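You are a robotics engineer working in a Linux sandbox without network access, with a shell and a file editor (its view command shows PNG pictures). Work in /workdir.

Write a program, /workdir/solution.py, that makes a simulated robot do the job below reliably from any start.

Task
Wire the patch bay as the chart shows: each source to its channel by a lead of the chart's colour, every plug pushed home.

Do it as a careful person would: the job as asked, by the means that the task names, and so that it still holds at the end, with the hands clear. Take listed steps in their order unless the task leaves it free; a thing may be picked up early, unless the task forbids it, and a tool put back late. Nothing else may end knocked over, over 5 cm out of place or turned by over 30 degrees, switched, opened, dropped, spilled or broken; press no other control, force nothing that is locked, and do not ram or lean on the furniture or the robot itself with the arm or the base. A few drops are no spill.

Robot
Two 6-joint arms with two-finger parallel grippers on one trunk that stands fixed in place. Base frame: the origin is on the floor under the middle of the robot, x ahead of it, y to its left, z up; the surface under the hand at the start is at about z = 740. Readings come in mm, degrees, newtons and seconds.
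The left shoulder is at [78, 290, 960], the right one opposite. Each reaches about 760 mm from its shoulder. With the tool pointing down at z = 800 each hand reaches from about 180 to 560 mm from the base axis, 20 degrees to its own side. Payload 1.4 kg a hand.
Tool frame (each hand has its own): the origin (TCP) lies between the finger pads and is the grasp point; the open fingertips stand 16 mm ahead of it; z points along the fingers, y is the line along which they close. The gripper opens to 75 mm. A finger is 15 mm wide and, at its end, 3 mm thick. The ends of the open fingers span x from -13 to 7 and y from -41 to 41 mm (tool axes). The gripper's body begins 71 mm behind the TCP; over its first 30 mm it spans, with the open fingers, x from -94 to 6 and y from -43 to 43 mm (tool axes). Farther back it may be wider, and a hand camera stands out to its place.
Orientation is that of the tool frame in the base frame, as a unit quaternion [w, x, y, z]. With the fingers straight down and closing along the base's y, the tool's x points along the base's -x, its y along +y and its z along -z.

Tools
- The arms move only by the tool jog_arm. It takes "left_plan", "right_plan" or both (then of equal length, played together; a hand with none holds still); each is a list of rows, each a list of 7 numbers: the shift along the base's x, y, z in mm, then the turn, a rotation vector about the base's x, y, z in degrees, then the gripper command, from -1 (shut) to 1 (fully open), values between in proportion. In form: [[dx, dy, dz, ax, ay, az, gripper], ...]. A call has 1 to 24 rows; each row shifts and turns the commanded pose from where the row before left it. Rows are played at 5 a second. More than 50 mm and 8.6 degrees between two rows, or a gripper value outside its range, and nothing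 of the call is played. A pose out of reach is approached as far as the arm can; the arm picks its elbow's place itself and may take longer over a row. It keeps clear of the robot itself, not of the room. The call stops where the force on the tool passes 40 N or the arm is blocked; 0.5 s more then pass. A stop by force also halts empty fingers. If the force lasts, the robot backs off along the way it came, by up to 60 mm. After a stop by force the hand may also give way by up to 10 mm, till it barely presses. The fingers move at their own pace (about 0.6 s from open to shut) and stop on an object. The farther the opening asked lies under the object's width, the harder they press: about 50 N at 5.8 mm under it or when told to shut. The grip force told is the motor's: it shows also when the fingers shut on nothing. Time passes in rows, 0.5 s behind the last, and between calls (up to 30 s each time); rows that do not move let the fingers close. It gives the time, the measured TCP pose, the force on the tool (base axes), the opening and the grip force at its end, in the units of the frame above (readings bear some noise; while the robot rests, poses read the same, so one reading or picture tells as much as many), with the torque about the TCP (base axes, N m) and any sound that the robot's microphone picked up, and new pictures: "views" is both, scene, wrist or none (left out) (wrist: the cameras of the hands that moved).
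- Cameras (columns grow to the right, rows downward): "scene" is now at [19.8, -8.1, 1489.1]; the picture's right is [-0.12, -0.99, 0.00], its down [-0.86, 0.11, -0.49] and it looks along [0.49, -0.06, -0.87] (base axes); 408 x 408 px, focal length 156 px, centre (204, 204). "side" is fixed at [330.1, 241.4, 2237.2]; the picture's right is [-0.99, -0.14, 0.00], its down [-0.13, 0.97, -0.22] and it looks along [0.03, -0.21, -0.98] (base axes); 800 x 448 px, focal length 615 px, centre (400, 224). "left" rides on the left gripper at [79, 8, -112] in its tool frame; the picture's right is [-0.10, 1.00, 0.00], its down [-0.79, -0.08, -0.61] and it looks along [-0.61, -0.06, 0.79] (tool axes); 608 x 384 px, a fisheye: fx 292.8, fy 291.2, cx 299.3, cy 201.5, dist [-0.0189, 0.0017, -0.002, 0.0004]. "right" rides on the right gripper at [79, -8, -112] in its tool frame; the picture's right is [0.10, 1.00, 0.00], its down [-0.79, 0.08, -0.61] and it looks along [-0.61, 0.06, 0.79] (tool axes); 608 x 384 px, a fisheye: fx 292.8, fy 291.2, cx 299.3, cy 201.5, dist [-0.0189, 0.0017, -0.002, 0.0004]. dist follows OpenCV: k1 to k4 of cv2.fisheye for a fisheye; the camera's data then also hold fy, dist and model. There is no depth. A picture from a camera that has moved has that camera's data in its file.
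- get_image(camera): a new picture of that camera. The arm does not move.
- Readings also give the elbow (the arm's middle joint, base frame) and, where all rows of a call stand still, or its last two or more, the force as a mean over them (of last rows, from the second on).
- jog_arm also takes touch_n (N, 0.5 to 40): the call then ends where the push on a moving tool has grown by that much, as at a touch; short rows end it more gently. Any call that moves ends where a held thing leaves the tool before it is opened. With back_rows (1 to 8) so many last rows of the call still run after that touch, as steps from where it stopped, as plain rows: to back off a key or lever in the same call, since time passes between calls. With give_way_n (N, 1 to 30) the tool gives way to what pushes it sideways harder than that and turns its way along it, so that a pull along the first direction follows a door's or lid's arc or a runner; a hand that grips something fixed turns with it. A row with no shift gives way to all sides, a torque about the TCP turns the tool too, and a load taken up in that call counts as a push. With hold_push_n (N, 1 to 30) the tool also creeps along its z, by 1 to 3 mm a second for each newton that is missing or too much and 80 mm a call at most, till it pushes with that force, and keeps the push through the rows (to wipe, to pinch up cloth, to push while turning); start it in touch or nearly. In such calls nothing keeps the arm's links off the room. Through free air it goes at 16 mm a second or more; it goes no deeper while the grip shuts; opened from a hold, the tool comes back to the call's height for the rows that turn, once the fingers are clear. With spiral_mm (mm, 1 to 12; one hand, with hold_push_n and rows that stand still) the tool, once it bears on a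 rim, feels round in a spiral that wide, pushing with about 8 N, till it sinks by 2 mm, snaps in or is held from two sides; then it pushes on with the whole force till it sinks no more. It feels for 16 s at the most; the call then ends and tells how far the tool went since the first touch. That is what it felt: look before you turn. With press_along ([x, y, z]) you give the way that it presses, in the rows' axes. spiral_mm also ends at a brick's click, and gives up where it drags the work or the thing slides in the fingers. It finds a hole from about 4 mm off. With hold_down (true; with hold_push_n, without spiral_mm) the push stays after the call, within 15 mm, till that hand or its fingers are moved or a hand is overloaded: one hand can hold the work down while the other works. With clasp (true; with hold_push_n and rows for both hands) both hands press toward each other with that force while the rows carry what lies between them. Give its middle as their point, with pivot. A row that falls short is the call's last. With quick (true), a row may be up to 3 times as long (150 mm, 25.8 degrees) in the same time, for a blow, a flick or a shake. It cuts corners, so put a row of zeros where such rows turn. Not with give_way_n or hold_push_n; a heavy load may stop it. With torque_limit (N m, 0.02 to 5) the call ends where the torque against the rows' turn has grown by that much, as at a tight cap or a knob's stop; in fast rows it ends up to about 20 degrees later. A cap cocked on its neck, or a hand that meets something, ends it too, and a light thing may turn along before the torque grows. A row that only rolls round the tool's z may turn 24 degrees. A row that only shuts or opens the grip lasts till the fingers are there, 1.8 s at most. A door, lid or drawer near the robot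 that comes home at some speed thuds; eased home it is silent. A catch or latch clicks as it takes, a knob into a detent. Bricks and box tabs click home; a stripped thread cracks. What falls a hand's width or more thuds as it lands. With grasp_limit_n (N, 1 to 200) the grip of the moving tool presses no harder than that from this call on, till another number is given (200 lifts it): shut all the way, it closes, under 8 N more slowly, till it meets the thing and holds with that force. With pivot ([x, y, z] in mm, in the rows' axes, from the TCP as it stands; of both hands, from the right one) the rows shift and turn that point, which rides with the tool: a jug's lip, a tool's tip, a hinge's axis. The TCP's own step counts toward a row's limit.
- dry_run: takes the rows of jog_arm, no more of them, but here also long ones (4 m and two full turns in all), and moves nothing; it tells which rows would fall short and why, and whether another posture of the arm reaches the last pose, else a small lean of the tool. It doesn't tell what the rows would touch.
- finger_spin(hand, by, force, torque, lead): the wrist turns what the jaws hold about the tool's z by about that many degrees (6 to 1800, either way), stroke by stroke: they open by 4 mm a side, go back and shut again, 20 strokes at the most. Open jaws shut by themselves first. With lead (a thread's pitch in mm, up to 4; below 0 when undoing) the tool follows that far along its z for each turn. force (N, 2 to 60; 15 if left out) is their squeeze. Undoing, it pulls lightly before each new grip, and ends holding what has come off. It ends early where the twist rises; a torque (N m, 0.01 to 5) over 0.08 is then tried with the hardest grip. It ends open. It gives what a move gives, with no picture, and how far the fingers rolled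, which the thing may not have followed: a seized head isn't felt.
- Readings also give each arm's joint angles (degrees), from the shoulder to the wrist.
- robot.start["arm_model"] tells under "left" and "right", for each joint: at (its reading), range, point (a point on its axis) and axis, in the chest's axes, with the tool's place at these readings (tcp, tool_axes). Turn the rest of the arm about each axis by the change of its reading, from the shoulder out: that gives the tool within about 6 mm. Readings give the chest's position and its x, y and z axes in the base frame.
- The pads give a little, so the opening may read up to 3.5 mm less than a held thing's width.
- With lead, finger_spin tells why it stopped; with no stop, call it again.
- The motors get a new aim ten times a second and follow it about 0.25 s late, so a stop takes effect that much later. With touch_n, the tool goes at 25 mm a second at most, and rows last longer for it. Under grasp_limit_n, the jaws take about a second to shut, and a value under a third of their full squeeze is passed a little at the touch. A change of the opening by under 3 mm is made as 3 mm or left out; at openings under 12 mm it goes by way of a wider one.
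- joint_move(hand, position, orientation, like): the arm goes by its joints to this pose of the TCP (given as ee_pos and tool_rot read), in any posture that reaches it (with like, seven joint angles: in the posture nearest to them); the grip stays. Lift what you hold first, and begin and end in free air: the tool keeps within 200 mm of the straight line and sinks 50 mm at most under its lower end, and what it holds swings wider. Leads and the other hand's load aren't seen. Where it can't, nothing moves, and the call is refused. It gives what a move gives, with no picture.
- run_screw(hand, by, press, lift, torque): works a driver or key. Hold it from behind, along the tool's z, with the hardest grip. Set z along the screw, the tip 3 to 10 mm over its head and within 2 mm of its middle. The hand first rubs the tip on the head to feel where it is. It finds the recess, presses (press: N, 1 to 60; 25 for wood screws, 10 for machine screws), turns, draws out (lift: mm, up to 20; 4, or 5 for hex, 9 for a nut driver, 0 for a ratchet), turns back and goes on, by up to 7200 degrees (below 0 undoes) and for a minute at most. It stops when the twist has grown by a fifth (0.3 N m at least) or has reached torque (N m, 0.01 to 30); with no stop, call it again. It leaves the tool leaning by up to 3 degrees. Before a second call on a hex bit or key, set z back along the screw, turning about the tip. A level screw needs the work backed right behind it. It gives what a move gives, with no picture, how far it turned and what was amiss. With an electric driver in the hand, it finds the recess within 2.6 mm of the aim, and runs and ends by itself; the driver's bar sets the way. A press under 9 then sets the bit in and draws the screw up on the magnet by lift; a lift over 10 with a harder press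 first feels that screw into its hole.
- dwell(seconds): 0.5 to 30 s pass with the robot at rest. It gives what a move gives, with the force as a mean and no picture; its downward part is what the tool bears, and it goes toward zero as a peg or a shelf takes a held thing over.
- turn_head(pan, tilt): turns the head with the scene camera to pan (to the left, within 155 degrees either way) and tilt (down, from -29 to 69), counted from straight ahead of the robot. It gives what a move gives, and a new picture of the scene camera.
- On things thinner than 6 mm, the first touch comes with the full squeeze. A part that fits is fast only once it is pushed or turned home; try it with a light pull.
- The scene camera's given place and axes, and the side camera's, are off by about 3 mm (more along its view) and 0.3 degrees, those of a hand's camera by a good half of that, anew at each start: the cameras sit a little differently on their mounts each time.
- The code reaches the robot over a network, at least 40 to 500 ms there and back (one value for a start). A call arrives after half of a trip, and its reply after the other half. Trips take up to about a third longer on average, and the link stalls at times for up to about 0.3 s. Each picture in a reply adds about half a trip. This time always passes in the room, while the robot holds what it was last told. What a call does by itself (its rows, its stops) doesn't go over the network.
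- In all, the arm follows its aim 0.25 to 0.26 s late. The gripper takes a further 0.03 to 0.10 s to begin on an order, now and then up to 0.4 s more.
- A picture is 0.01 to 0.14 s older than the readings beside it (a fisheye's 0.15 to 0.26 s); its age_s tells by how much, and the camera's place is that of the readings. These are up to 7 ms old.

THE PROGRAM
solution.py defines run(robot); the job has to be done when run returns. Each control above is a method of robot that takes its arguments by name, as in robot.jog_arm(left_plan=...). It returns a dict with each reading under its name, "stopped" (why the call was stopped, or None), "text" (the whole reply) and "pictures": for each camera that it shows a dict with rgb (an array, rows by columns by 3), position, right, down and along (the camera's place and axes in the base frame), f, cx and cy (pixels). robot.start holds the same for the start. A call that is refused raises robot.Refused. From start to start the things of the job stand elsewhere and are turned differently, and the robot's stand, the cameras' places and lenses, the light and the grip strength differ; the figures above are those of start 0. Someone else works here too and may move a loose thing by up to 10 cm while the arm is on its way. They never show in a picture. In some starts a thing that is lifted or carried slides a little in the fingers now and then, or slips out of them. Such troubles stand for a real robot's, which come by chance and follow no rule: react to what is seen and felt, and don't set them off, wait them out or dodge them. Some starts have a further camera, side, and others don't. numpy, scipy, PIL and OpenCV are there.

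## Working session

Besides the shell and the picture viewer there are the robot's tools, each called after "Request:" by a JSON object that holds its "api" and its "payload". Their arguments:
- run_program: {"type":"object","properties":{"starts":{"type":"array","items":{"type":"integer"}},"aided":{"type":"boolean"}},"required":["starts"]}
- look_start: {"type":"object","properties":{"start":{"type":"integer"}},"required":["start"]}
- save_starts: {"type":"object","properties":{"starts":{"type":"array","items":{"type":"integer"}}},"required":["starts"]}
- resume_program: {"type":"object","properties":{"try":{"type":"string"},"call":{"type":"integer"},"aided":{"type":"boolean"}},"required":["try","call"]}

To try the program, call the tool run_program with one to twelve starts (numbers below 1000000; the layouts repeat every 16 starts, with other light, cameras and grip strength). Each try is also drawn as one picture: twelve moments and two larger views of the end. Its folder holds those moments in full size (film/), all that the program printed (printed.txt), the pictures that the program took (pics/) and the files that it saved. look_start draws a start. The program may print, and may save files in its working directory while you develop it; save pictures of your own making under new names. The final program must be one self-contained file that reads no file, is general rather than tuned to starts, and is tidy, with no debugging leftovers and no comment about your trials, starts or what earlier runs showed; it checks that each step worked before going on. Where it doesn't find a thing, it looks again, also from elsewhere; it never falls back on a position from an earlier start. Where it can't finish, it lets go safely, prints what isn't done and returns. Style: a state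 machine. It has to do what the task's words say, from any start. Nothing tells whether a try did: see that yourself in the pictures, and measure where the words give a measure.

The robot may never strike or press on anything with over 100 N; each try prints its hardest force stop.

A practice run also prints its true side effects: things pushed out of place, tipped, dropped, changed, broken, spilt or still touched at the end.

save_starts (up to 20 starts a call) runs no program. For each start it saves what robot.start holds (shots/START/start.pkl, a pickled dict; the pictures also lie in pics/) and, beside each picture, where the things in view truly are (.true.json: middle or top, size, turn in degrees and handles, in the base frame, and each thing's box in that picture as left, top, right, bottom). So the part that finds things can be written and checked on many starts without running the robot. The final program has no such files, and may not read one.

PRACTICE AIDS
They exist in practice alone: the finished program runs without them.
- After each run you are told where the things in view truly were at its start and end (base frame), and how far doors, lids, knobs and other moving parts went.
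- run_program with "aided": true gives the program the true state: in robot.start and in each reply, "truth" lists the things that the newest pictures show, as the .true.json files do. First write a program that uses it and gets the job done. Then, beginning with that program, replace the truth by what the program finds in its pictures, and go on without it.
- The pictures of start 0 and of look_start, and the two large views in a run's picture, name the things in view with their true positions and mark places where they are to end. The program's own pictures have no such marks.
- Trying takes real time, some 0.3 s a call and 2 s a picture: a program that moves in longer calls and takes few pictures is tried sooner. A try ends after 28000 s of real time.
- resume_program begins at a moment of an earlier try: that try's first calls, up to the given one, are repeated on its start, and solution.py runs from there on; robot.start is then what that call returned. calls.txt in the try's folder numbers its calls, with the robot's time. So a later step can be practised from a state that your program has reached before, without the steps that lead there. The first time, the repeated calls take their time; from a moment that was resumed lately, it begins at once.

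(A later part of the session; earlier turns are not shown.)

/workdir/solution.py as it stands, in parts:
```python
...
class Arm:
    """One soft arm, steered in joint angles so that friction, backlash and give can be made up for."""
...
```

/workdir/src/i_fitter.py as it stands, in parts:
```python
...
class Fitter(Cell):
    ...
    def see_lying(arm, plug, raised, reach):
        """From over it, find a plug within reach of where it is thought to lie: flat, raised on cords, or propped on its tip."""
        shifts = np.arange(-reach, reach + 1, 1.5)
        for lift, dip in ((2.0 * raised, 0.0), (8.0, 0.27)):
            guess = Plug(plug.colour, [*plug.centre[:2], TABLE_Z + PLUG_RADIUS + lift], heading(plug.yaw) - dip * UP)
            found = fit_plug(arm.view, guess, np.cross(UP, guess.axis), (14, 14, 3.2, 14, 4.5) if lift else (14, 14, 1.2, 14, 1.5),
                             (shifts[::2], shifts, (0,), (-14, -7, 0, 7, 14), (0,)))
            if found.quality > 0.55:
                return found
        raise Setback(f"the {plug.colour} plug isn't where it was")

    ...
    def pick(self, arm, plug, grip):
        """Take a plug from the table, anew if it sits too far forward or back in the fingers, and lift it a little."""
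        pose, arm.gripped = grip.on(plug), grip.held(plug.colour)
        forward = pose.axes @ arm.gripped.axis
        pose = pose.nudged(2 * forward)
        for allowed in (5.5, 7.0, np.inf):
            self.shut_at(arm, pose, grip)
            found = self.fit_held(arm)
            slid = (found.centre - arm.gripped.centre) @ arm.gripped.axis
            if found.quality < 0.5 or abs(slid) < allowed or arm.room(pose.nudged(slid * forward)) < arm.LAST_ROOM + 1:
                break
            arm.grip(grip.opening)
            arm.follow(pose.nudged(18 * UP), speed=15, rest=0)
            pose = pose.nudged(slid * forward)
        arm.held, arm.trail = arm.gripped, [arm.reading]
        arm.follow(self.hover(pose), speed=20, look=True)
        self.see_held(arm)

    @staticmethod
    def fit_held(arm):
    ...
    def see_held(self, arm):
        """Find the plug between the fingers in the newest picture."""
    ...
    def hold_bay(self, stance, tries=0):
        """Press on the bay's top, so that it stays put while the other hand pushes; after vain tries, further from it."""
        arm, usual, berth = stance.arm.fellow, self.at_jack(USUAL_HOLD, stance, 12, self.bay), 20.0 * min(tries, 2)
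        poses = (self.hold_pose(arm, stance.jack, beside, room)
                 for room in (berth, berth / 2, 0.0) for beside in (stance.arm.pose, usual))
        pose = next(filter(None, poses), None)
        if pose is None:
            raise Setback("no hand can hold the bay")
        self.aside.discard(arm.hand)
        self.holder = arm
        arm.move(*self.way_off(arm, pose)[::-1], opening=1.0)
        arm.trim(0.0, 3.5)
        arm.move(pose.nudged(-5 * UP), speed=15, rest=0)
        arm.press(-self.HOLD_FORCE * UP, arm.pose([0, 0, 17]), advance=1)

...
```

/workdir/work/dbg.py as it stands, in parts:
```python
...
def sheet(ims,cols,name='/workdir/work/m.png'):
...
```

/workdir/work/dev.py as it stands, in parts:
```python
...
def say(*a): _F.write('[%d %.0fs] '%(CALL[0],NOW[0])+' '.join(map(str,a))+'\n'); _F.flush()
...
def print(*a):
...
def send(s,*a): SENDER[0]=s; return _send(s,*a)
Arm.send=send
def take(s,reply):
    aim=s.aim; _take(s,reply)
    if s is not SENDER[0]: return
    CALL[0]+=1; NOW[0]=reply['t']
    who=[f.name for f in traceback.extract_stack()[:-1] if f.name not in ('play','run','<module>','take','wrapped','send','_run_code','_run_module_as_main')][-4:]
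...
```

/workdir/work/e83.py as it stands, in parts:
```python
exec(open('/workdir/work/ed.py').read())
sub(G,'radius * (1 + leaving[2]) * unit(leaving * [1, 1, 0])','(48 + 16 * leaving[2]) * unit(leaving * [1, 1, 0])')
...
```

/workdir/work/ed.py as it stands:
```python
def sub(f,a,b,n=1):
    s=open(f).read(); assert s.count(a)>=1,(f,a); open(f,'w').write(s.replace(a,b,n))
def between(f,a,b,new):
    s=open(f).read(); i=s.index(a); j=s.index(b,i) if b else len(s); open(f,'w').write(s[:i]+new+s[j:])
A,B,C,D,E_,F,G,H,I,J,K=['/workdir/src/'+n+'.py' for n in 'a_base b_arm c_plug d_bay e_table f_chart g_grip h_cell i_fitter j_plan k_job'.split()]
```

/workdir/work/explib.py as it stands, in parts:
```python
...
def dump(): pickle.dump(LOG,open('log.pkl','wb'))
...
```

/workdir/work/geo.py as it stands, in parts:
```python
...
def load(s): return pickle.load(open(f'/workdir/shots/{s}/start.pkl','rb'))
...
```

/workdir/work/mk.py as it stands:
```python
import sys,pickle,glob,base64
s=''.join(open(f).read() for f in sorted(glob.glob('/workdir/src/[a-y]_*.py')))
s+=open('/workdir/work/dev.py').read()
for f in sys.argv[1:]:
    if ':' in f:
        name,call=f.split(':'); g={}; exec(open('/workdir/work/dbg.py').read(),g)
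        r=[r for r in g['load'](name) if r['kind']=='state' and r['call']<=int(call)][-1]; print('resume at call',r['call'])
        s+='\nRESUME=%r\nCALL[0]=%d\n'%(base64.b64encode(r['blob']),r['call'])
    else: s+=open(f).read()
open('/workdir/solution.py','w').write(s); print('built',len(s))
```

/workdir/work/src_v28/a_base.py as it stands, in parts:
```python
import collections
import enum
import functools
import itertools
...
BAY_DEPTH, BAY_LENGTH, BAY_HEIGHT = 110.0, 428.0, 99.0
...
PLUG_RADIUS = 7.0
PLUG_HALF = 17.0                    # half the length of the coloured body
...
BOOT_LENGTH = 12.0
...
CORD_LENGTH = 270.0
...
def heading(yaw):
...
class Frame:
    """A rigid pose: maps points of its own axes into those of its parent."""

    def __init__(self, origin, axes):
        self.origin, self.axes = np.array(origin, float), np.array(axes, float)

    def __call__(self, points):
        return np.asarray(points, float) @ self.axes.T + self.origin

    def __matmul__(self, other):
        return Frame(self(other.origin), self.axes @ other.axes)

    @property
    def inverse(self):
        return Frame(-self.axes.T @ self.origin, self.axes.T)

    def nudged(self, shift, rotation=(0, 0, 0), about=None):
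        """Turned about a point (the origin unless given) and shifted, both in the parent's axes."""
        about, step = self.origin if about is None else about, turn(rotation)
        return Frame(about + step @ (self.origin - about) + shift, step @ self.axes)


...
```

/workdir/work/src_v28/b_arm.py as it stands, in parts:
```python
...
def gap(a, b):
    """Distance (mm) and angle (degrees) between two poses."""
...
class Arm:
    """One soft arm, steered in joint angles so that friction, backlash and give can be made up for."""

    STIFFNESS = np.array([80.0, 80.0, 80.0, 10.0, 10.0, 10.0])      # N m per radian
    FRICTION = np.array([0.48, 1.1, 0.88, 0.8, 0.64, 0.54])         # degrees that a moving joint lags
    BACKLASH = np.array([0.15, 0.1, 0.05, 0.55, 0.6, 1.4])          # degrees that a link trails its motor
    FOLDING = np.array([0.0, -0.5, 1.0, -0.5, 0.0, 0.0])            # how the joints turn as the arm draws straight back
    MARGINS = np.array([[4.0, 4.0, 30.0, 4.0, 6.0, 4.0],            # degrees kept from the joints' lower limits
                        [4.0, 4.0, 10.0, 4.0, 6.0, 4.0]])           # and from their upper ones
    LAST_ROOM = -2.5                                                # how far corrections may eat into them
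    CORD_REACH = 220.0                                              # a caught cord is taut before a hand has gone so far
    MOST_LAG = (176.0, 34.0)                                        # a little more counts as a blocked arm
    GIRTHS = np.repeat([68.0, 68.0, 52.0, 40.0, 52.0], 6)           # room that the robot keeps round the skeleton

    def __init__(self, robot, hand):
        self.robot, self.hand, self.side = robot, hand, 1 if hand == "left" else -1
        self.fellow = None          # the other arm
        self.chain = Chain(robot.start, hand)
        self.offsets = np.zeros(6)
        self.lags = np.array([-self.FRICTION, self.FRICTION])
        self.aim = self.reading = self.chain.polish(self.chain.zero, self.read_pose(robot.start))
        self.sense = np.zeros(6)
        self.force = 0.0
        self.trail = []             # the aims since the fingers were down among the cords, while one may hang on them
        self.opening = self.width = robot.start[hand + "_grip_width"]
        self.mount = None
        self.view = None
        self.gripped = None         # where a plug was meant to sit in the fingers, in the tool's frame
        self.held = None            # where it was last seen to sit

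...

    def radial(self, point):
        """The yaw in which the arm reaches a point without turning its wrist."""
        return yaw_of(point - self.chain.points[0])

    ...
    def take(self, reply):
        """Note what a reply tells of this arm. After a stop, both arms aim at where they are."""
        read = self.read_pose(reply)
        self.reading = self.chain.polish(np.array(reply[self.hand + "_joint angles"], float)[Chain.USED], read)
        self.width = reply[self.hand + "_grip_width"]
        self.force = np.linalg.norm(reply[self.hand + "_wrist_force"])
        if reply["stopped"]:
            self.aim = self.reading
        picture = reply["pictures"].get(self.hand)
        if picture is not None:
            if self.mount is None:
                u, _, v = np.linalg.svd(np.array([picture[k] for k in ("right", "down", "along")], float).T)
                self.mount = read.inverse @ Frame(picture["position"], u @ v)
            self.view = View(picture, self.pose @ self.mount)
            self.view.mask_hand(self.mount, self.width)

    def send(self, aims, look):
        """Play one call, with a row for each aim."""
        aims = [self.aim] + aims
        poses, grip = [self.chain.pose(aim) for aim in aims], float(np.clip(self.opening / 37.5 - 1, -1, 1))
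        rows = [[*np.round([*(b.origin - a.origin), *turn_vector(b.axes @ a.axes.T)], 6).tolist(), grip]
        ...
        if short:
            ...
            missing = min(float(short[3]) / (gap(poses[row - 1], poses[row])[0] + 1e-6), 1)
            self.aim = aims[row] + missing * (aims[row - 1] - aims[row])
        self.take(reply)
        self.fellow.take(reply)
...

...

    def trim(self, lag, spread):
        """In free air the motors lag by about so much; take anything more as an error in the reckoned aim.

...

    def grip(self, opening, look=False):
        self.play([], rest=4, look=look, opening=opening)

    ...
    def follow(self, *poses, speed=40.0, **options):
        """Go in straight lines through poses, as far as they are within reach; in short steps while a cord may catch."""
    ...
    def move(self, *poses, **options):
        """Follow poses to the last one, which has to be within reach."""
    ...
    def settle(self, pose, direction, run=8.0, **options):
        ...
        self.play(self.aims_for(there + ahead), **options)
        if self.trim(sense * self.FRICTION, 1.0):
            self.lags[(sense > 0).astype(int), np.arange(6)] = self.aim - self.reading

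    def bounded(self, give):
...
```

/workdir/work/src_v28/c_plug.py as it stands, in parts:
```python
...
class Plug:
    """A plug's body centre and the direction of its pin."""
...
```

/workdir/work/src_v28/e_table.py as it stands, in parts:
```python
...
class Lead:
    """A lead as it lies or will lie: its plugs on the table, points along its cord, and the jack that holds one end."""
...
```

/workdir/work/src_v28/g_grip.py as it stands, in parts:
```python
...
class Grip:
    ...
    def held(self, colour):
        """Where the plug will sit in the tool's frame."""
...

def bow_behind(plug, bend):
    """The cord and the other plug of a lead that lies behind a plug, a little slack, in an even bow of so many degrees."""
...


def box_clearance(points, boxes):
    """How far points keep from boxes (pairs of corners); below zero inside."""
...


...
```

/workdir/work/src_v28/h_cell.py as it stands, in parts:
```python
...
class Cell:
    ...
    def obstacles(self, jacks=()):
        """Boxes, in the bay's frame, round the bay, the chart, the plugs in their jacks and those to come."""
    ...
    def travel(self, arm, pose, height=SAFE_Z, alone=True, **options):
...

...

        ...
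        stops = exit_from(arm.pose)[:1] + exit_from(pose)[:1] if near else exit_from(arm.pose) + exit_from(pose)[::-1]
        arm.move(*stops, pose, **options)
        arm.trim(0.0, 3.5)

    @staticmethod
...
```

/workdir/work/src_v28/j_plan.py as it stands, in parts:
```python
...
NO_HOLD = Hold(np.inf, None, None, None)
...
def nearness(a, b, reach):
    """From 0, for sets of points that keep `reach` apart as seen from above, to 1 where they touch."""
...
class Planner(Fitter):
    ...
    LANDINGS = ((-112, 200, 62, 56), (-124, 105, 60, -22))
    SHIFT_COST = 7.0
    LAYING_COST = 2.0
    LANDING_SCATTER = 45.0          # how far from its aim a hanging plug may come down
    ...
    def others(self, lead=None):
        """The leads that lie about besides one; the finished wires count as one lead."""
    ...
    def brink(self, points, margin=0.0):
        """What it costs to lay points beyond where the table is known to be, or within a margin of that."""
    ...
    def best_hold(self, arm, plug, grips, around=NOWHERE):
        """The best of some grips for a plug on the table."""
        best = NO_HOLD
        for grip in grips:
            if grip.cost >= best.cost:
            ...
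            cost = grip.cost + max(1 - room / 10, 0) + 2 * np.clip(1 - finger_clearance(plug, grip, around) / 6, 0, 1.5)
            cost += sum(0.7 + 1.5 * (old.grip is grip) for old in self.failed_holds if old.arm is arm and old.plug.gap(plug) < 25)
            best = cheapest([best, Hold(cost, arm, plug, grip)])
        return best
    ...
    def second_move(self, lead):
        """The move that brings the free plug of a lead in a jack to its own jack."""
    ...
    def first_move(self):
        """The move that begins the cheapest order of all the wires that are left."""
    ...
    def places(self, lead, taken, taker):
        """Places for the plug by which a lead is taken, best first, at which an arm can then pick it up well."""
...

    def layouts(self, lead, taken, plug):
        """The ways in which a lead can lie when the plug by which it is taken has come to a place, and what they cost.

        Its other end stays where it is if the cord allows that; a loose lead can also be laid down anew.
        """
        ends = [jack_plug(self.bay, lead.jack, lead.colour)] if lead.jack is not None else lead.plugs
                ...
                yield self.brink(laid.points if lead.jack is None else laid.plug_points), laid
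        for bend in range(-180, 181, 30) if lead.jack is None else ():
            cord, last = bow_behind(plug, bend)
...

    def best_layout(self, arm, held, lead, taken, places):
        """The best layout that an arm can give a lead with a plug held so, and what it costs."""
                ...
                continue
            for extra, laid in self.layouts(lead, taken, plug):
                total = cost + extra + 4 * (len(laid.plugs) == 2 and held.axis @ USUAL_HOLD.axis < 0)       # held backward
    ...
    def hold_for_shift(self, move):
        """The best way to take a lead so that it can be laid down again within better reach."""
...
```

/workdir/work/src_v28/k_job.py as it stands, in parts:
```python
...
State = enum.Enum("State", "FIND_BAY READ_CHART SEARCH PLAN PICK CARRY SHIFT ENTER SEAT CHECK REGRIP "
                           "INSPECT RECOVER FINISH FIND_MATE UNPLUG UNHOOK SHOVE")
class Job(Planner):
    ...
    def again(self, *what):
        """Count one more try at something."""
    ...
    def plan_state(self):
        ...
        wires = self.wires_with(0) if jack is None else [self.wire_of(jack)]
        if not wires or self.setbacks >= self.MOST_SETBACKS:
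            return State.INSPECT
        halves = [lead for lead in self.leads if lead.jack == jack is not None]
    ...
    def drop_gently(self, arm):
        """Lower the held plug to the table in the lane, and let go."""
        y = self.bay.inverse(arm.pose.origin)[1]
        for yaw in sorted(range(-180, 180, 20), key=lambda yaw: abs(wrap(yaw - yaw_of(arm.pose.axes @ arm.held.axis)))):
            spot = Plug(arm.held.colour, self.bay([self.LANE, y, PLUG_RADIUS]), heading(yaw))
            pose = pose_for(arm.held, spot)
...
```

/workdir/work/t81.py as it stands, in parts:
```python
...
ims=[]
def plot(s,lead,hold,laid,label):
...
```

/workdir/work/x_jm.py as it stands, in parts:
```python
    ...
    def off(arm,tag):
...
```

```bash
cd /workdir && python3 - <<'E'
exec(open('work/ed.py').read())
sub(I,"for lift, dip in ((2.0 * raised, 0.0), (8.0, 0.27)):","for lift, dip, least in ((2.0 * raised, 0.0, 0.55), (10.0, 0.33, 0.7)):")
sub(I,"            if found.quality > 0.55:\n                return found","            if found.quality > least:\n                return found")
sub(B,"    FOLDING = np.array([0.0, -0.5, 1.0, -0.5, 0.0, 0.0])            # how the joints turn as the arm draws straight back\n","")
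sub(B,"        self.sense = np.zeros(6)\n","        self.cut_short = False      # whether a call has ended early since the aim was last told outright\n        self.sense = np.zeros(6)\n")
sub(B,'''        if reply["stopped"]:
            self.aim = self.reading
''','''        if reply["stopped"]:
            self.aim, self.cut_short = self.reading, True
''')
sub(B,"            self.aim = aims[row] + missing * (aims[row - 1] - aims[row])\n","            self.aim, self.cut_short = aims[row] + missing * (aims[row - 1] - aims[row]), True\n")
between(B,"    def trim(self, lag, spread):","    def grip(self",'''    def restate_aim(self):
        """In free air, tell the robot the aim outright if it is in doubt; rows only ever add to the last one."""
        if self.adrift:
            pose = self.chain.pose(self.aim)
            with contextlib.suppress(self.robot.Refused):
                reply = self.robot.joint_move(hand=self.hand, position=pose.origin.tolist(), like=np.insert(self.aim, 2, 0).tolist(),
                                              orientation=np.roll(Rotation.from_matrix(pose.axes).as_quat(), 1).tolist())
                self.cut_short = False
                self.take(reply)
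                self.fellow.take(reply)

''')
sub(B,'''    def radial(self, point):''','''    @property
    def adrift(self):
        """Whether the robot's commanded pose may differ from the reckoned aim."""
        return self.cut_short or np.any(np.abs(self.aim - self.reading) > 3.5 * self.FRICTION)

    def radial(self, point):''')
sub(B,'''        if self.trim(sense * self.FRICTION, 1.0):
            self.lags[(sense > 0).astype(int), np.arange(6)] = self.aim - self.reading
''','''        self.lags[(sense > 0).astype(int), np.arange(6)] = sense * np.clip(sense * (self.aim - self.reading), 0, 2.5 * self.FRICTION)
''')
sub(A,"import collections\n","import collections\nimport contextlib\n")
sub(H,'''        arm.move(*stops, pose, **options)
        arm.trim(0.0, 3.5)
''','''        if arm.adrift:
            arm.follow(stops[0])
            arm.restate_aim()
        arm.move(*stops, pose, **options)
''')
sub(I,"        arm.trim(0.0, 3.5)\n","")
sub(I,'''        self.holder = arm
        arm.move(*self.way_off''','''        arm.restate_aim()
        self.holder = arm
        arm.move(*self.way_off''')
sub(I,'''        self.see_held(arm)
        lower = self.at_jack''','''        self.see_held(arm)
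        arm.restate_aim()
        lower = self.at_jack''')
E
grep -n "trim\|FOLD" src/*.py work/dev.py; cat work/t81.py; cat work/x_lay.py
```

```text
exec(open('/workdir/work/dbg.py').read())
import re
View.__setstate__=lambda v,d:None
ims=[]
def plot(s,lead,hold,laid,label):
    im=np.full((300,520,3),255,np.uint8)
    def px(p):
        q=s.bay.inverse(p); return np.round(np.stack([260-q[...,1]*0.48,170-q[...,0]*0.48],-1)).astype(np.int32)
    col={'red':(220,0,0),'blue':(0,0,220),'yellow':(200,160,0)}
    cv2.polylines(im,[px(s.bay([(0,-214,0),(110,-214,0),(110,214,0),(0,214,0)]))],True,(0,0,0))
    cv2.polylines(im,[px(np.array([(s.table[i,0],s.table[j,1],0) for i,j in ((0,0),(0,1),(1,1),(1,0))]))],True,(190,190,190))
    for l,c in [(l,col[l.colour]) for l in s.leads+[s.loop(w) for w in s.wires_with(2)]]+([(laid,(0,170,0))] if laid else []):
        if len(l.cord): cv2.polylines(im,[px(l.cord)],False,c)
        for p in l.plugs: cv2.line(im,tuple(px(p.boot).tolist()),tuple(px(p.centre+17*p.axis).tolist()),c,4)
    if hold.plug: cv2.circle(im,tuple(px(hold.plug.centre).tolist()),9,(255,0,255))
    if laid: cv2.circle(im,tuple(px(laid.plugs[0].centre).tolist()),9,(0,170,0))
    cv2.putText(im,label,(3,14),0,0.45,(0,0,0)); cv2.rectangle(im,(0,0),(519,299),(128,128,128)); return im
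for d in sorted(glob.glob('/workdir/runs/%s_*'%sys.argv[1])):
    calls=[int(m) for m in re.findall(r'\[(\d+) \d+s\] MOVE .*SHIFT',open(d+'/out.txt').read())]
    if not calls: continue
    blobs={r['call']:r['blob'] for r in load(d) if r['kind']=='state'}
    for c in calls:
        s=pickle.loads(zlib.decompress(blobs[c])); j=s.lone_jack; s.leads=[l for l in s.leads if not any(in_bay(s.bay,p.boot-45*p.axis) for p in l.plugs)]; P=s.table.points; s.table=np.array([np.minimum(P.min(0)+25,P[:4].min(0)),np.maximum(P.max(0)-25,P[:4].max(0))])
        h=[l for l in s.leads if l.jack==j is not None]
        m=s.second_move(h[0]) if h else s.first_move()
        t=time.time(); hold=s.hold_for_shift(m); t=time.time()-t
        laid=None
        if hold.grip: _,laid=s.best_layout(hold.arm,hold.grip.held(m.lead.colour),m.lead,hold.plug,s.places(m.lead,hold.plug,m.stance.arm))
        g=hold.grip
        ims.append(plot(s,m.lead,hold,laid,'%s:%d %s>%s %s c%.1f %.0fs'%(d[-3:],c,hold.arm and hold.arm.hand,m.stance.arm.hand,g and (g.tilt,g.roll,int(g.swing)),hold.cost,t)))
a=s.left; q=a.chain.solve(Frame([520,0,880],attitude(-90,40))); a.reading=a.aim=q; w=a.way(a.chain.links(q)[1][3]-a.chain.points[1]); print(q,w/w[2])
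print(len(ims)); sheet([ims[i] for i in (0,1,2,5,6,7,8,12,13,14,15,17,18,19,20,21,22,23)],3)
# experiment: lay leads down anew
import random
_lo=Planner.layouts; N=[0]; WANT=[0]; _PG=list(PLAIN_GRIPS)
def layouts(s,lead,taken,plug):
    for c,l in _lo(s,lead,taken,plug):
        if len(l.plugs)==2: yield c-1+abs(abs(wrap(l.plugs[1].yaw-plug.yaw-180))-WANT[0])/60,l
Planner.layouts=layouts
def plan_state(s):
    snapshot(s); N[0]+=1
    if N[0]>9 or NOW[0]>900: return State.FINISH
    WANT[0]=(30,170,100,0)[N[0]%4]
    leads=[l for l in s.leads if len(l.plugs)==2]; random.shuffle(leads)
    for flip in ([True,False] if N[0]%5==0 else [False]):
        PLAIN_GRIPS[:]=[g for g in _PG if (abs(g.swing)>90)==flip and (flip or N[0]%3==0 or g.tilt==48)]
        for lead in leads[:4]:
            m=Move(0,lead,Stance(0,random.choice(s.arms),N[0],0,frozenset()),None,None)
            h=s.hold_for_shift(m)
            if h.cost<9+4*flip:
                s.shifting,s.failed_state,s.current=True,None,m._replace(hold=h); s.arm,s.stance=h.arm,m.stance
                say('TAKE',h.arm.hand,m.stance.arm.hand,lead.colour,bp(s,h.plug),h.cost); return State.PICK
    return State.PLAN
Job.plan_state=plan_state
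```

```bash
cd /workdir && python3 - <<'E'
exec(open('work/ed.py').read())
between(G,"def bow_behind(plug, bend):","def box_clearance",'''def bow_behind(plug, bend, tightness):
    """The cord and the other plug of a lead that lies behind a plug, a little slack, in a bow of so many degrees.

    With a tightness of one the bow is even; with two it is done halfway along the cord.
    """
    steps = np.array([heading(plug.yaw + 180 + min(share, 1) * bend) for share in np.linspace(0, tightness, 25)])
    cord = plug.boot + np.cumsum(steps, 0) * (CORD_LENGTH - 20) / len(steps)
    return cord, Plug(plug.colour, cord[-1] + (BOOT_LENGTH + PLUG_HALF) * steps[-1], steps[-1])


''')
between(J,"        for bend in range(-180, 181, 30) if lead.jack is None else ():","    def best_layout",'''        for bow in self.BOWS if lead.jack is None else ():
            cord, last = bow_behind(plug, *bow)
            landing = Lead(lead.colour, [last]).points
            clear = [box_clearance(self.bay.inverse(points), self.obstacles()).min()
                     for points in (cord, np.linspace(plug.centre, last.boot, 12), landing)]
            if np.all(np.greater(clear, (5, 15, 35))):
                risk = (2 * self.brink(cord) + 4 * self.brink(landing, self.LANDING_SCATTER)
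                        + 0.1 * self.brink(landing, 2 * self.LANDING_SCATTER) + 30 * nearness(landing, loops, self.LANDING_SCATTER))
                yield self.LAYING_COST + abs(bow[0]) * bow[1] ** 2 / 500 + risk, Lead(lead.colour, [plug, last], cord)

''')
sub(J,"    def layouts(self, lead, taken, plug):","    def layouts(self, lead, taken, plug, loops):")
sub(J,"a loose lead can also be laid down anew.\n","a loose lead can also be laid down anew,\n        so that its other plug lands well away from the table's edge and from the loops of finished wires, which throw it off.\n")
sub(J,"self.layouts(lead, taken, plug):","self.layouts(lead, taken, plug, others[-1].cord):")
sub(J,"    SHIFT_COST = 7.0\n","    BOWS = [(bend, tightness) for bend in range(-180, 181, 30) for tightness in (1, 2) if abs(bend) >= 90 * (tightness - 1)]\n    SHIFT_COST = 7.0\n")
s=open('work/t81.py').read()
i=s.index("for d in sorted(glob")
s=s[:i]+'''
cache='/workdir/work/shifts_%s.pkl'%sys.argv[1]
if not os.path.exists(cache):
    out=[]
    for d in sorted(glob.glob('/workdir/runs/%s_*'%sys.argv[1])):
        calls=[int(m) for m in re.findall(r'\\[(\\d+) \\d+s\\] MOVE .*SHIFT',open(d+'/out.txt').read())]
        if not calls: continue
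        blobs={r['call']:r['blob'] for r in load(d) if r['kind']=='state' and r['call'] in calls}
        out+=[(d[-3:],c,blobs[c]) for c in calls]
    pickle.dump(out,open(cache,'wb'))
for d,c,blob in pickle.load(open(cache,'rb'))[int(sys.argv[2]):int(sys.argv[3])]:
        s=pickle.loads(zlib.decompress(blob)); j=s.lone_jack
        h=[l for l in s.leads if l.jack==j is not None]
        m=s.second_move(h[0]) if h else s.first_move()
        t=time.time(); hold=s.hold_for_shift(m); t=time.time()-t
        laid=None
        if hold.grip: _,laid=s.best_layout(hold.arm,hold.grip.held(m.lead.colour),m.lead,hold.plug,s.places(m.lead,hold.plug,m.stance.arm))
        g=hold.grip
        ims.append(plot(s,m.lead,hold,laid,'%s:%d %s>%s %s c%.1f %.0fs'%(d,c,hold.arm and hold.arm.hand,m.stance.arm.hand,g and (g.tilt,g.roll,int(g.swing)),hold.cost,t)))
print(len(ims)); sheet(ims,3)
'''
open('work/t81.py','w').write(s)
E
grep -h "MOVE .*SHIFT" runs/028_*/out.txt | wc -l; python3 work/t83.py 028; timeout 560 python3 work/t81.py 028 0 18
```

```text
37
641:368 r (42.0,0,-20) -180 [(60,-270,60)] [(-6,-4,6)]
646:329 r (42.0,14,40) -180 [(-95,-179,-60)] [(76,487,-34)]
646:695 l (20,0,0) -180 [(60,330,30)] [(-6,-5,-4)]
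649:737 r (42.0,7,30) -180 [(-95,-240,-15)] [(999,999,-81)]
650:456 r (42.0,0,0) -180 [(-115,-239,-74)] [(275,529,2)]
651:355 r (42.0,-7,-30) -180 [(59,-270,60)] [(14,11,0)]
653:518 r (35,0,0) -180 [(-135,239,60)] [(999,999,-81)]
643:417 l (20,0,0) 0 [(-115,270,90),(-115,-37,-90)] [(-11,-12,8),(-11,295,-172)]
643:447 l (48.0,7,40) -30 [(-115,-239,-75),(-115,62,75)] [(-8,-6,12),(-47,-22,-3)]
647:725 r (35,-14,-40) -30 [(-135,-270,-75),(-135,32,75)] [(-23,33,26),(-32,-19,-19)]
650:612 l (48.0,0,10) 29 [(-115,269,75),(-115,-32,-75)] [(999,999,-81),(999,999,-81)]
652:520 r (20,-7,-10) -30 [(-114,-270,-75),(-115,32,75)] [(-7,22,15),(-27,1,-11)]
652:646 r (5,0,0) -30 [(-114,-270,-75),(-115,32,75)] [(-13,46,19),(-23,13,-17)]
649:348 r (20,-21,-10) -60 [(-95,-180,-45),(-169,98,75)] [(-6,7,-3),(7,-3,1)]
650:781 r (20,-21,0) -60 [(-115,-239,-60),(-115,48,60)] [(-7,38,-7),(46,25,-16)]
653:613 l (5,14,20) 60 [(-115,270,60),(-115,-18,-60)] [(-9,-10,4),(-3,-2,-3)]
653:835 r (48.0,-7,-40) 60 [(-115,270,60),(-115,-18,-60)] [(11,-5,0),(-24,-12,-18)]
651:654 r (48.0,-7,-40) -90 [(100,-420,15),(-128,-287,105)] [(8,1,4),(38,-14,2)]
654:666 r (5,-14,-20) -119 [(20,-360,30),(-181,-243,90)] [(1,-10,4),(53,-47,-1)]
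642:673 l (35,0,0) 150 [(-115,389,75),(53,292,45)] [(2,-2,-2),(-117,44,-34)]
647:753 l (5,0,0) -150 [(-135,300,-75),(33,397,-45)] [(-3,5,0),(-171,-92,-30)]
647:877 l (42.0,0,0) -150 [(-20,270,-60),(117,407,-30)] [(7,-4,6),(-45,-51,8)]
649:666 l (48.0,7,20) 150 [(-60,390,75),(108,292,45)] [(4,-7,3),(-100,33,-32)]
640:502 l (48.0,0,10) -179 [(-115,330,45),(-7,222,45)] [(0,-4,5),(-108,104,5)]
646:269 l (48.0,7,30) -179 [(-135,419,60),(-2,343,60)] [(9,0,20),(-17,-35,-154)]
647:414 l (48.0,7,20) -180 [(-95,240,30),(-171,372,30)] [(-6,2,-13),(12,-18,24)]
647:539 l (20,0,0) -180 [(-95,240,30),(-171,372,30)] [(1,-1,-13),(27,-92,52)]
654:536 r (20,0,-180) -180 [(-60,-420,-120)] [(5,4,-1)]
641:697 r (20,0,-180) -120 [(-135,270,-105),(89,330,-45)] [(2,-10,-7),(-4,-50,6)]
18
```

View /workdir/work/m.png

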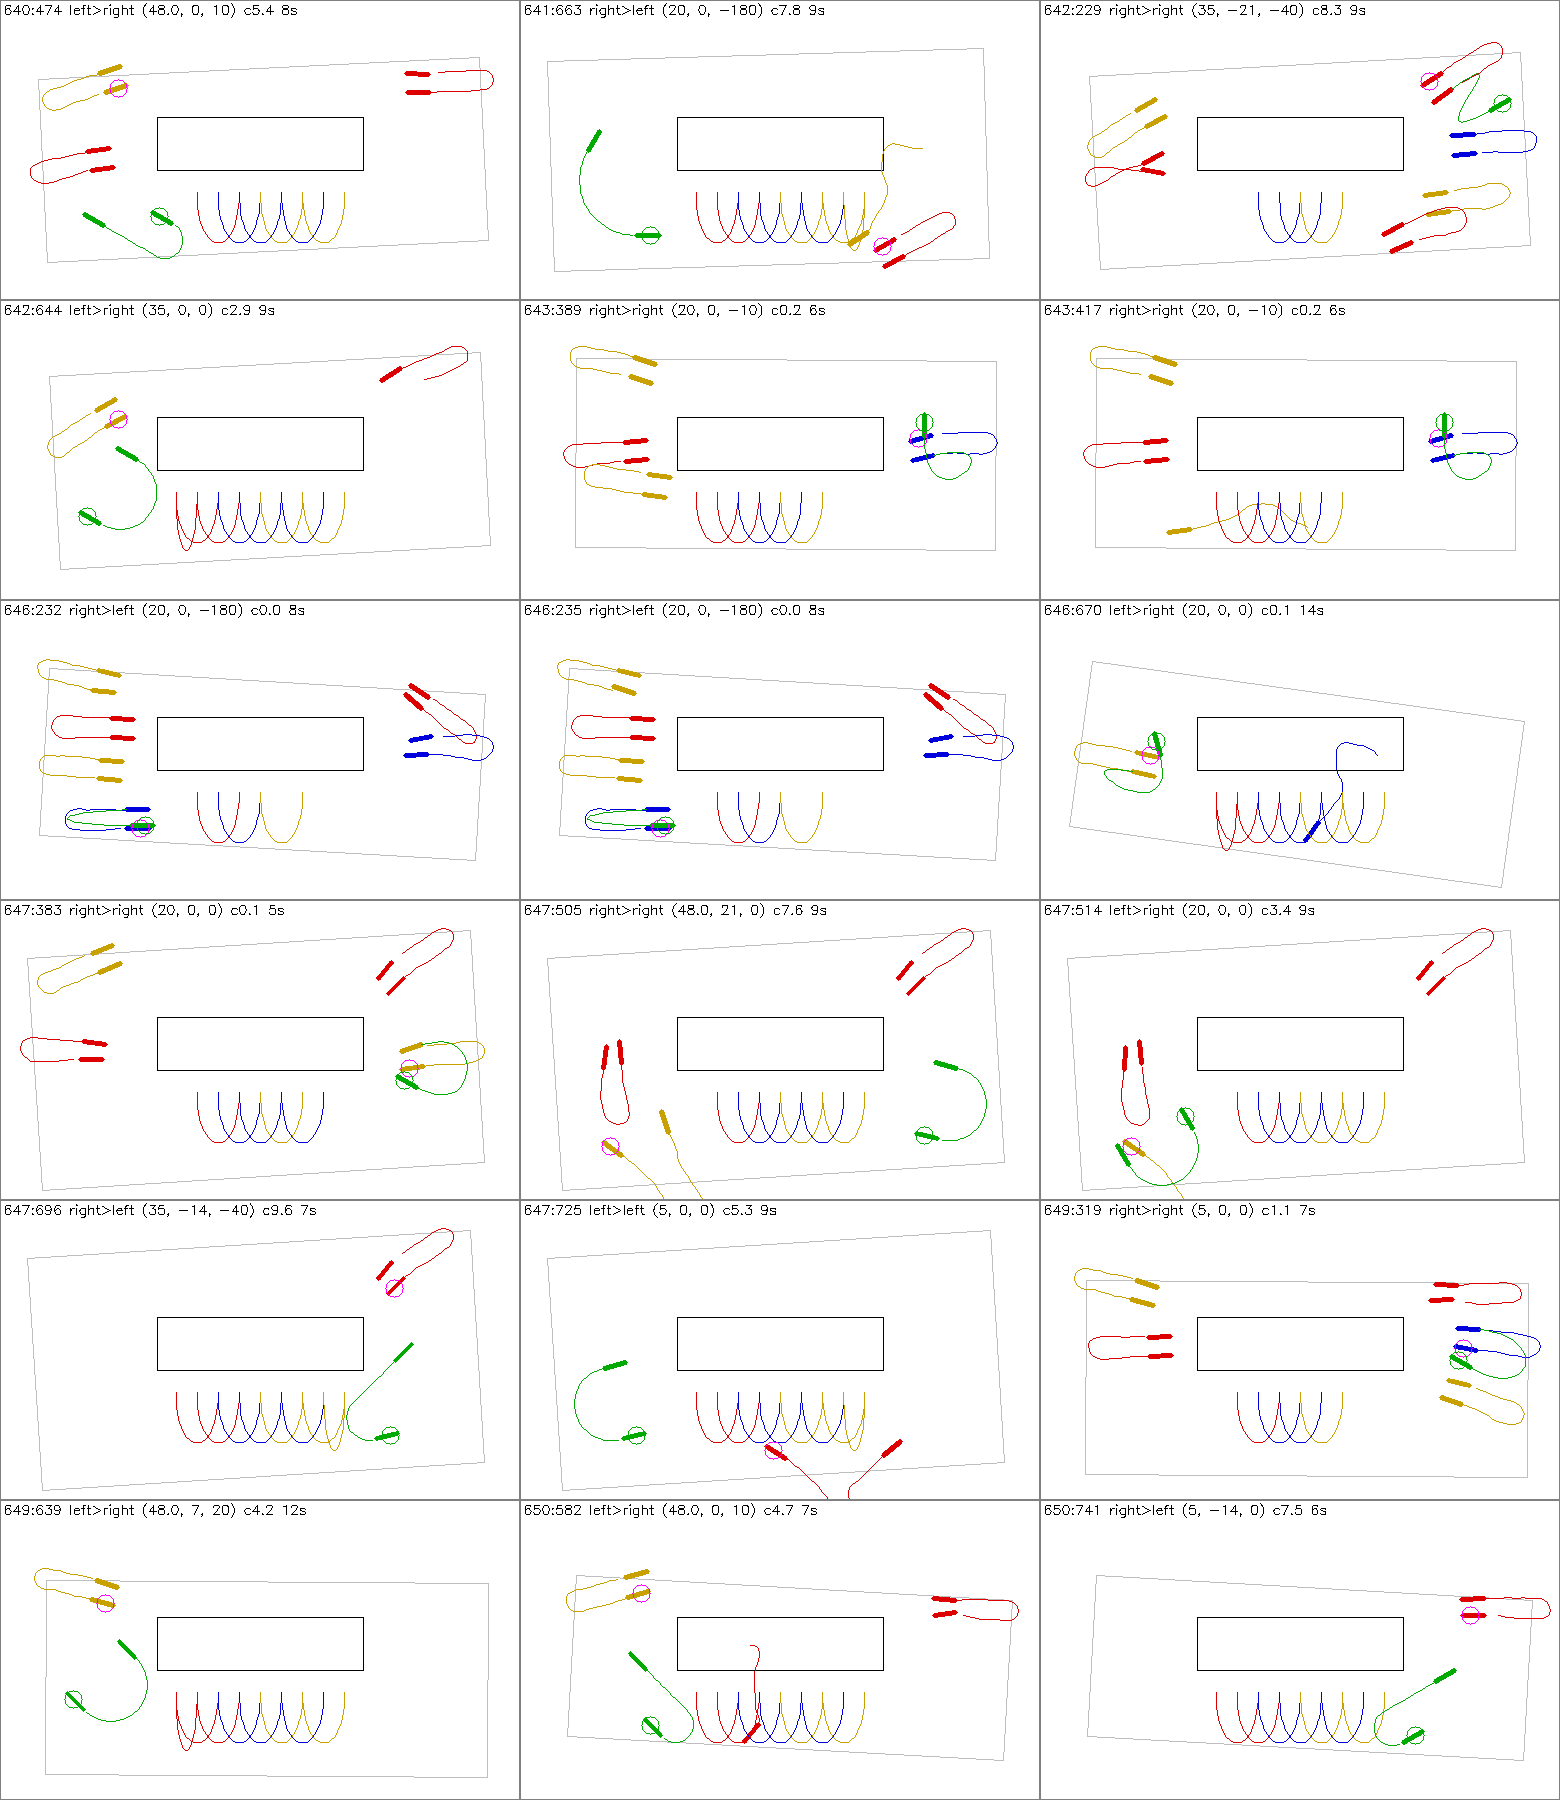

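```bash
cd /workdir && python3 - <<'E'
exec(open('work/ed.py').read())
between(J,"                risk = (2 * self.brink(cord)","                yield self.LAYING_COST",'''                risk = (2 * self.brink(cord) + 4 * self.brink(landing, scatter) + 30 * nearness(landing, loops, scatter)
                        + 0.07 * self.brink(cord, 2 * scatter) + 0.15 * self.brink(landing, 2 * scatter))
''')
sub(J,"        for bow in self.BOWS if","        scatter = self.LANDING_SCATTER\n        for bow in self.BOWS if")
sub(J,"            cost += sum(0.7 + 1.5 * (old.grip is grip) for old in self.failed_holds if old.arm is arm and old.plug.gap(plug) < 25)\n",
"            cost += sum(0.8 + (old.arm is arm) * (0.7 + 1.5 * (old.grip is grip)) for old in failed if old.grip.tilt == grip.tilt)\n")
sub(J,'''        best = NO_HOLD
        for grip in grips:''','''        best, failed = NO_HOLD, [old for old in self.failed_holds if old.grip and old.plug.gap(plug) < 25]
        for grip in grips:''')
sub(K,'''        if not wires or self.setbacks >= self.MOST_SETBACKS:
''','''        if not wires and self.dropped and self.again("second chance") == 1:
            self.dropped.clear()
            self.counts = collections.Counter({("second chance",): 1})
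            return State.PLAN
        if not wires or self.setbacks >= self.MOST_SETBACKS:
''')
between(K,'''        """Lower the held plug to the table in the lane''',"        for yaw in sorted(range(-180",'''        """Lower the held plug to the table, beside the bay or in the lane, and let go."""
        x, y, _ = self.bay.inverse(arm.pose.origin)
        x = max(x, self.LANE) if abs(y) > BAY_LENGTH / 2 + 60 else self.LANE
''')
sub(K,"self.bay([self.LANE, y, PLUG_RADIUS]), heading(yaw))","self.bay([x, y, PLUG_RADIUS]), heading(yaw))")
s=open('work/t81.py').read()
s=s.replace("        g=hold.grip\n","        g=hold.grip; print(d,c,hold.arm and hold.arm.hand,m.stance.arm.hand,m.hold.grip is None)\n")
s=s.replace("        t=time.time(); hold","        if m.hold.grip: continue\n        t=time.time(); hold")
open('work/t81.py','w').write(s)
E
timeout 570 python3 work/t81.py 028 0 40 | tr '\n' ';'
```

```text
640 474 left right True;641 663 right left True;642 229 right right True;642 644 left right True;643 389 left right True;643 417 left right True;646 232 left right True;646 235 left right True;646 670 left right True;647 383 right left True;647 505 right right True;647 514 left right True;647 696 right left True;647 725 left left True;649 639 left right True;650 582 right left True;650 741 right left True;650 744 right left True;650 745 right left True;653 274 right left True;653 491 right left True;653 503 right left True;653 580 left right True;653 797 right left True;654 516 right right True;654 637 right right True;26;
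```

View /workdir/work/m.png

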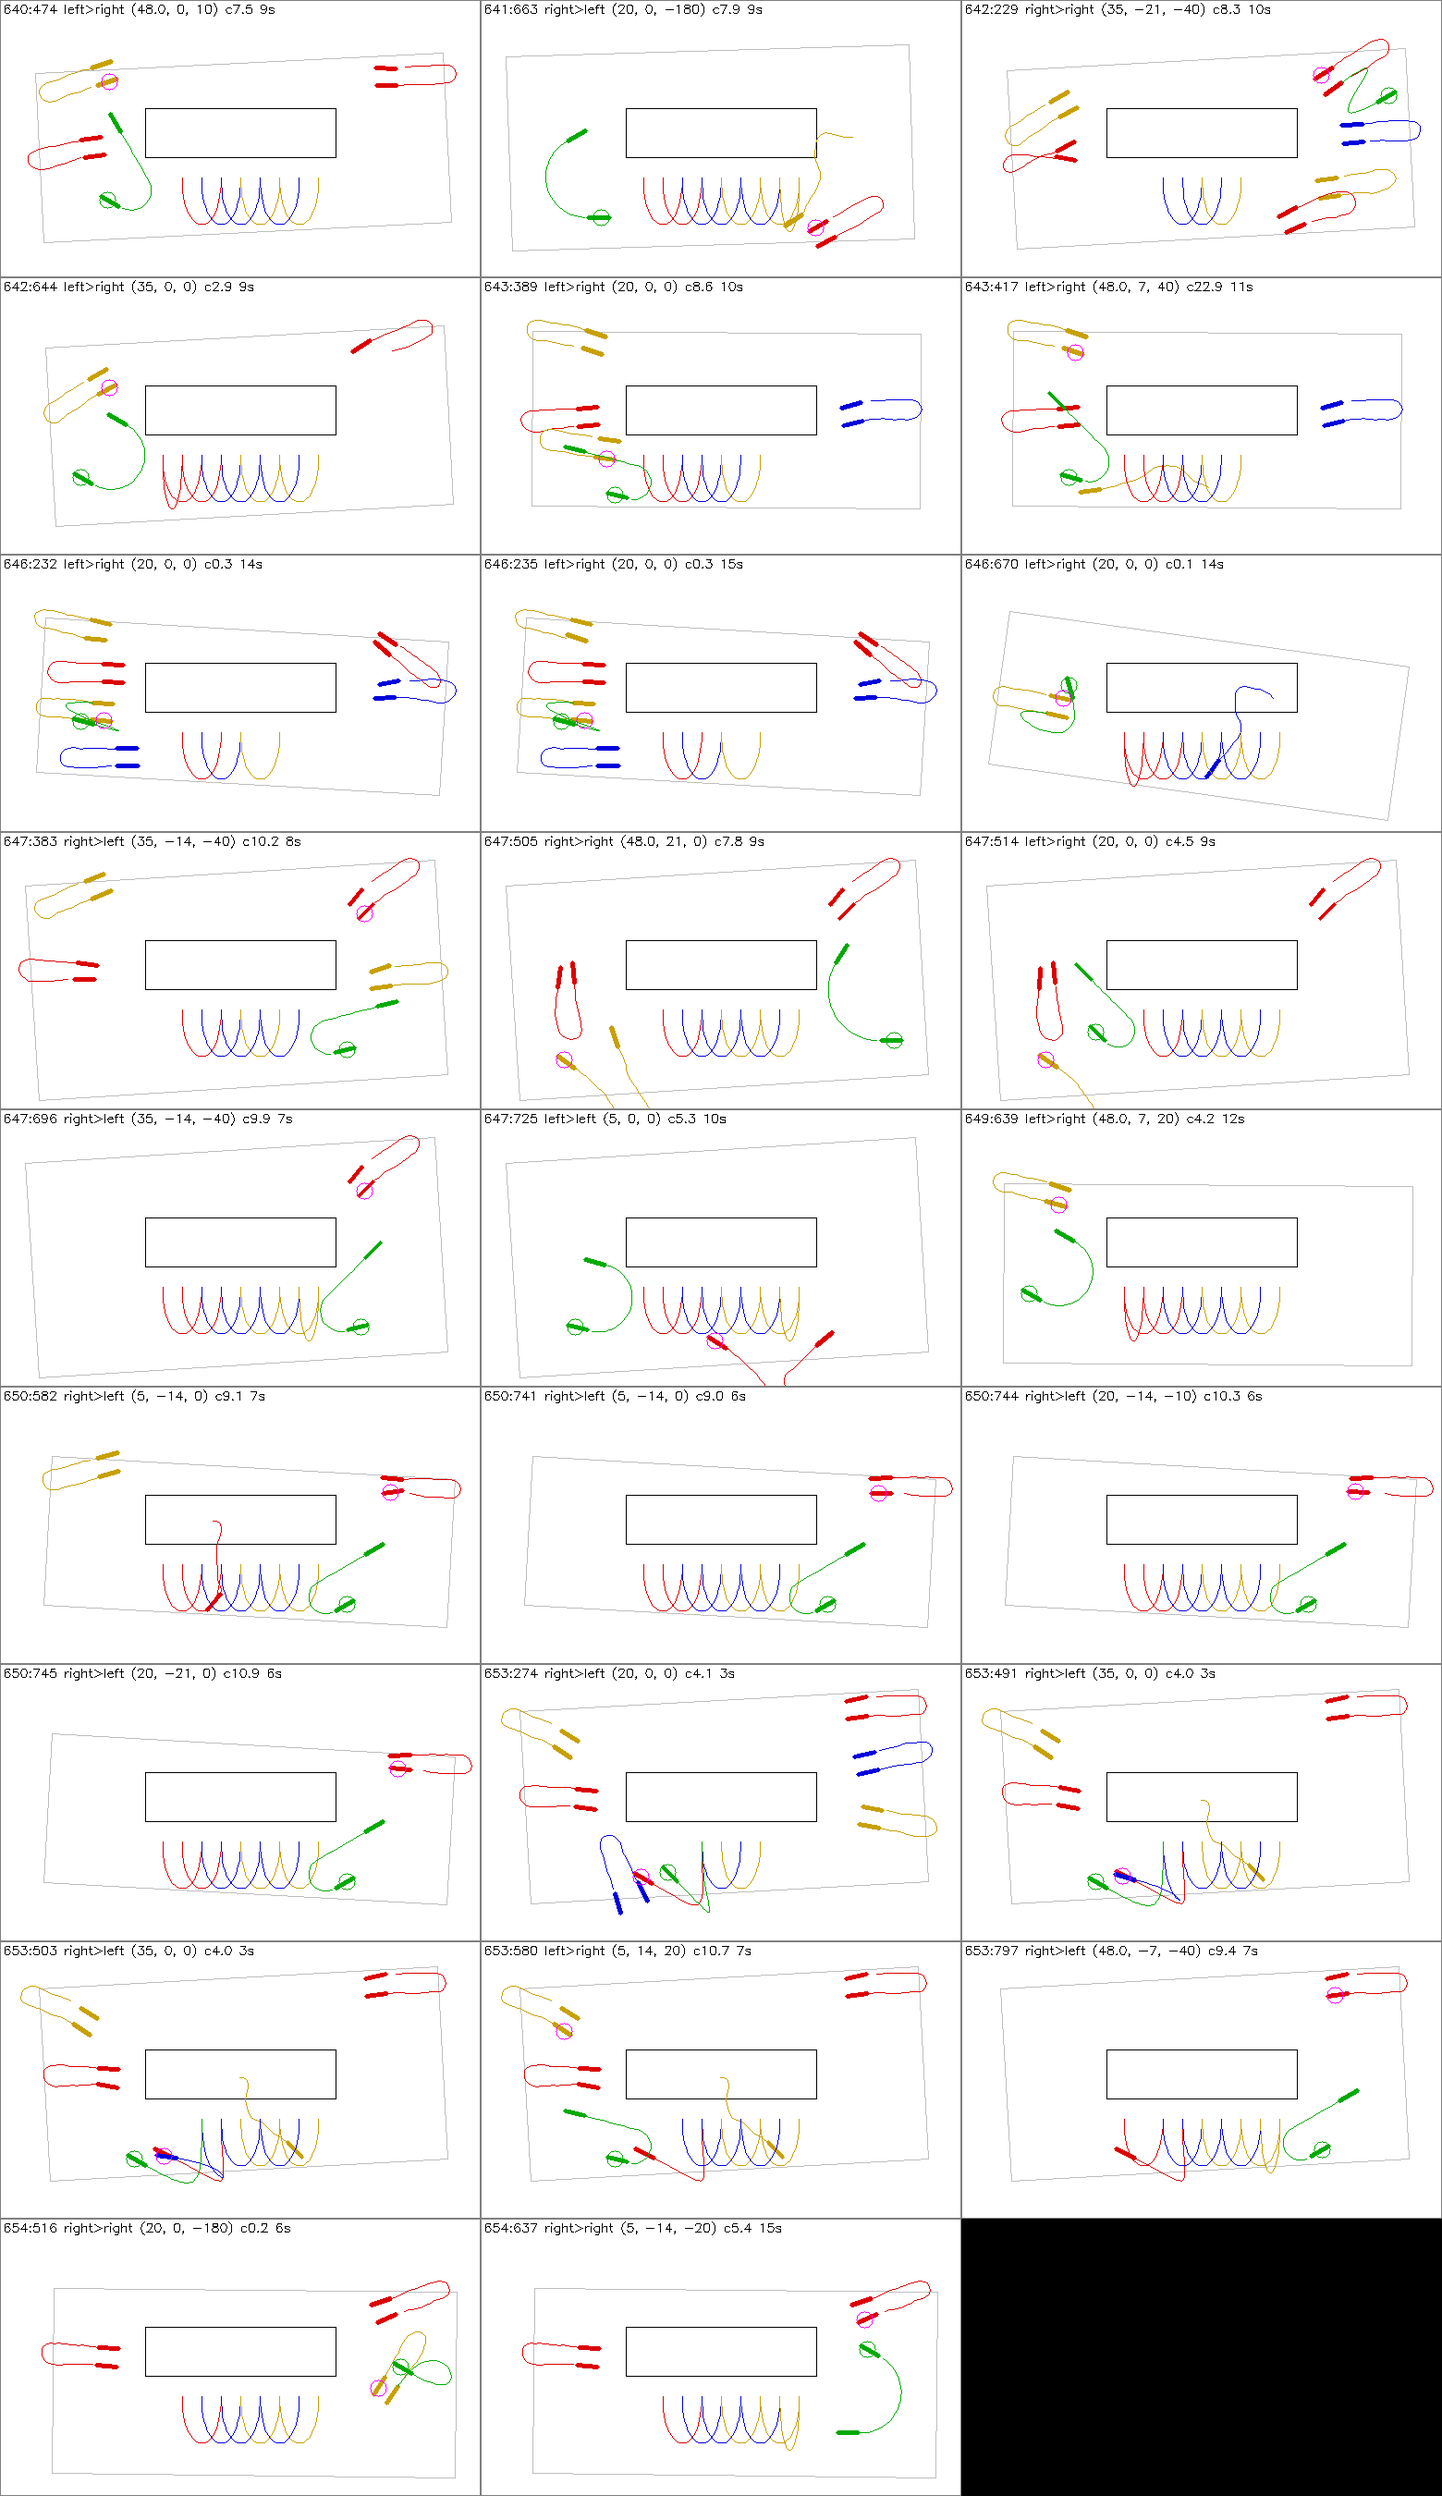

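```bash
cd /workdir && python3 - <<'E'
exec(open('work/ed.py').read())
sub('work/dev.py',"Arm.send=send\n","Arm.send=send\n_ra=Arm.restate_aim\ndef restate_aim(s): SENDER[0]=s; a=s.adrift; c=s.cut_short; n=CALL[0]; _ra(s); a and say('SYNC',s.hand,c,'refused'*(n==CALL[0]))\nArm.restate_aim=restate_aim\n")
E
python3 work/mk.py && python3 -m pyflakes solution.py 2>/dev/null | head; python3 -c "import ast;ast.parse(open('solution.py').read())"
```

```text
built 130413
```

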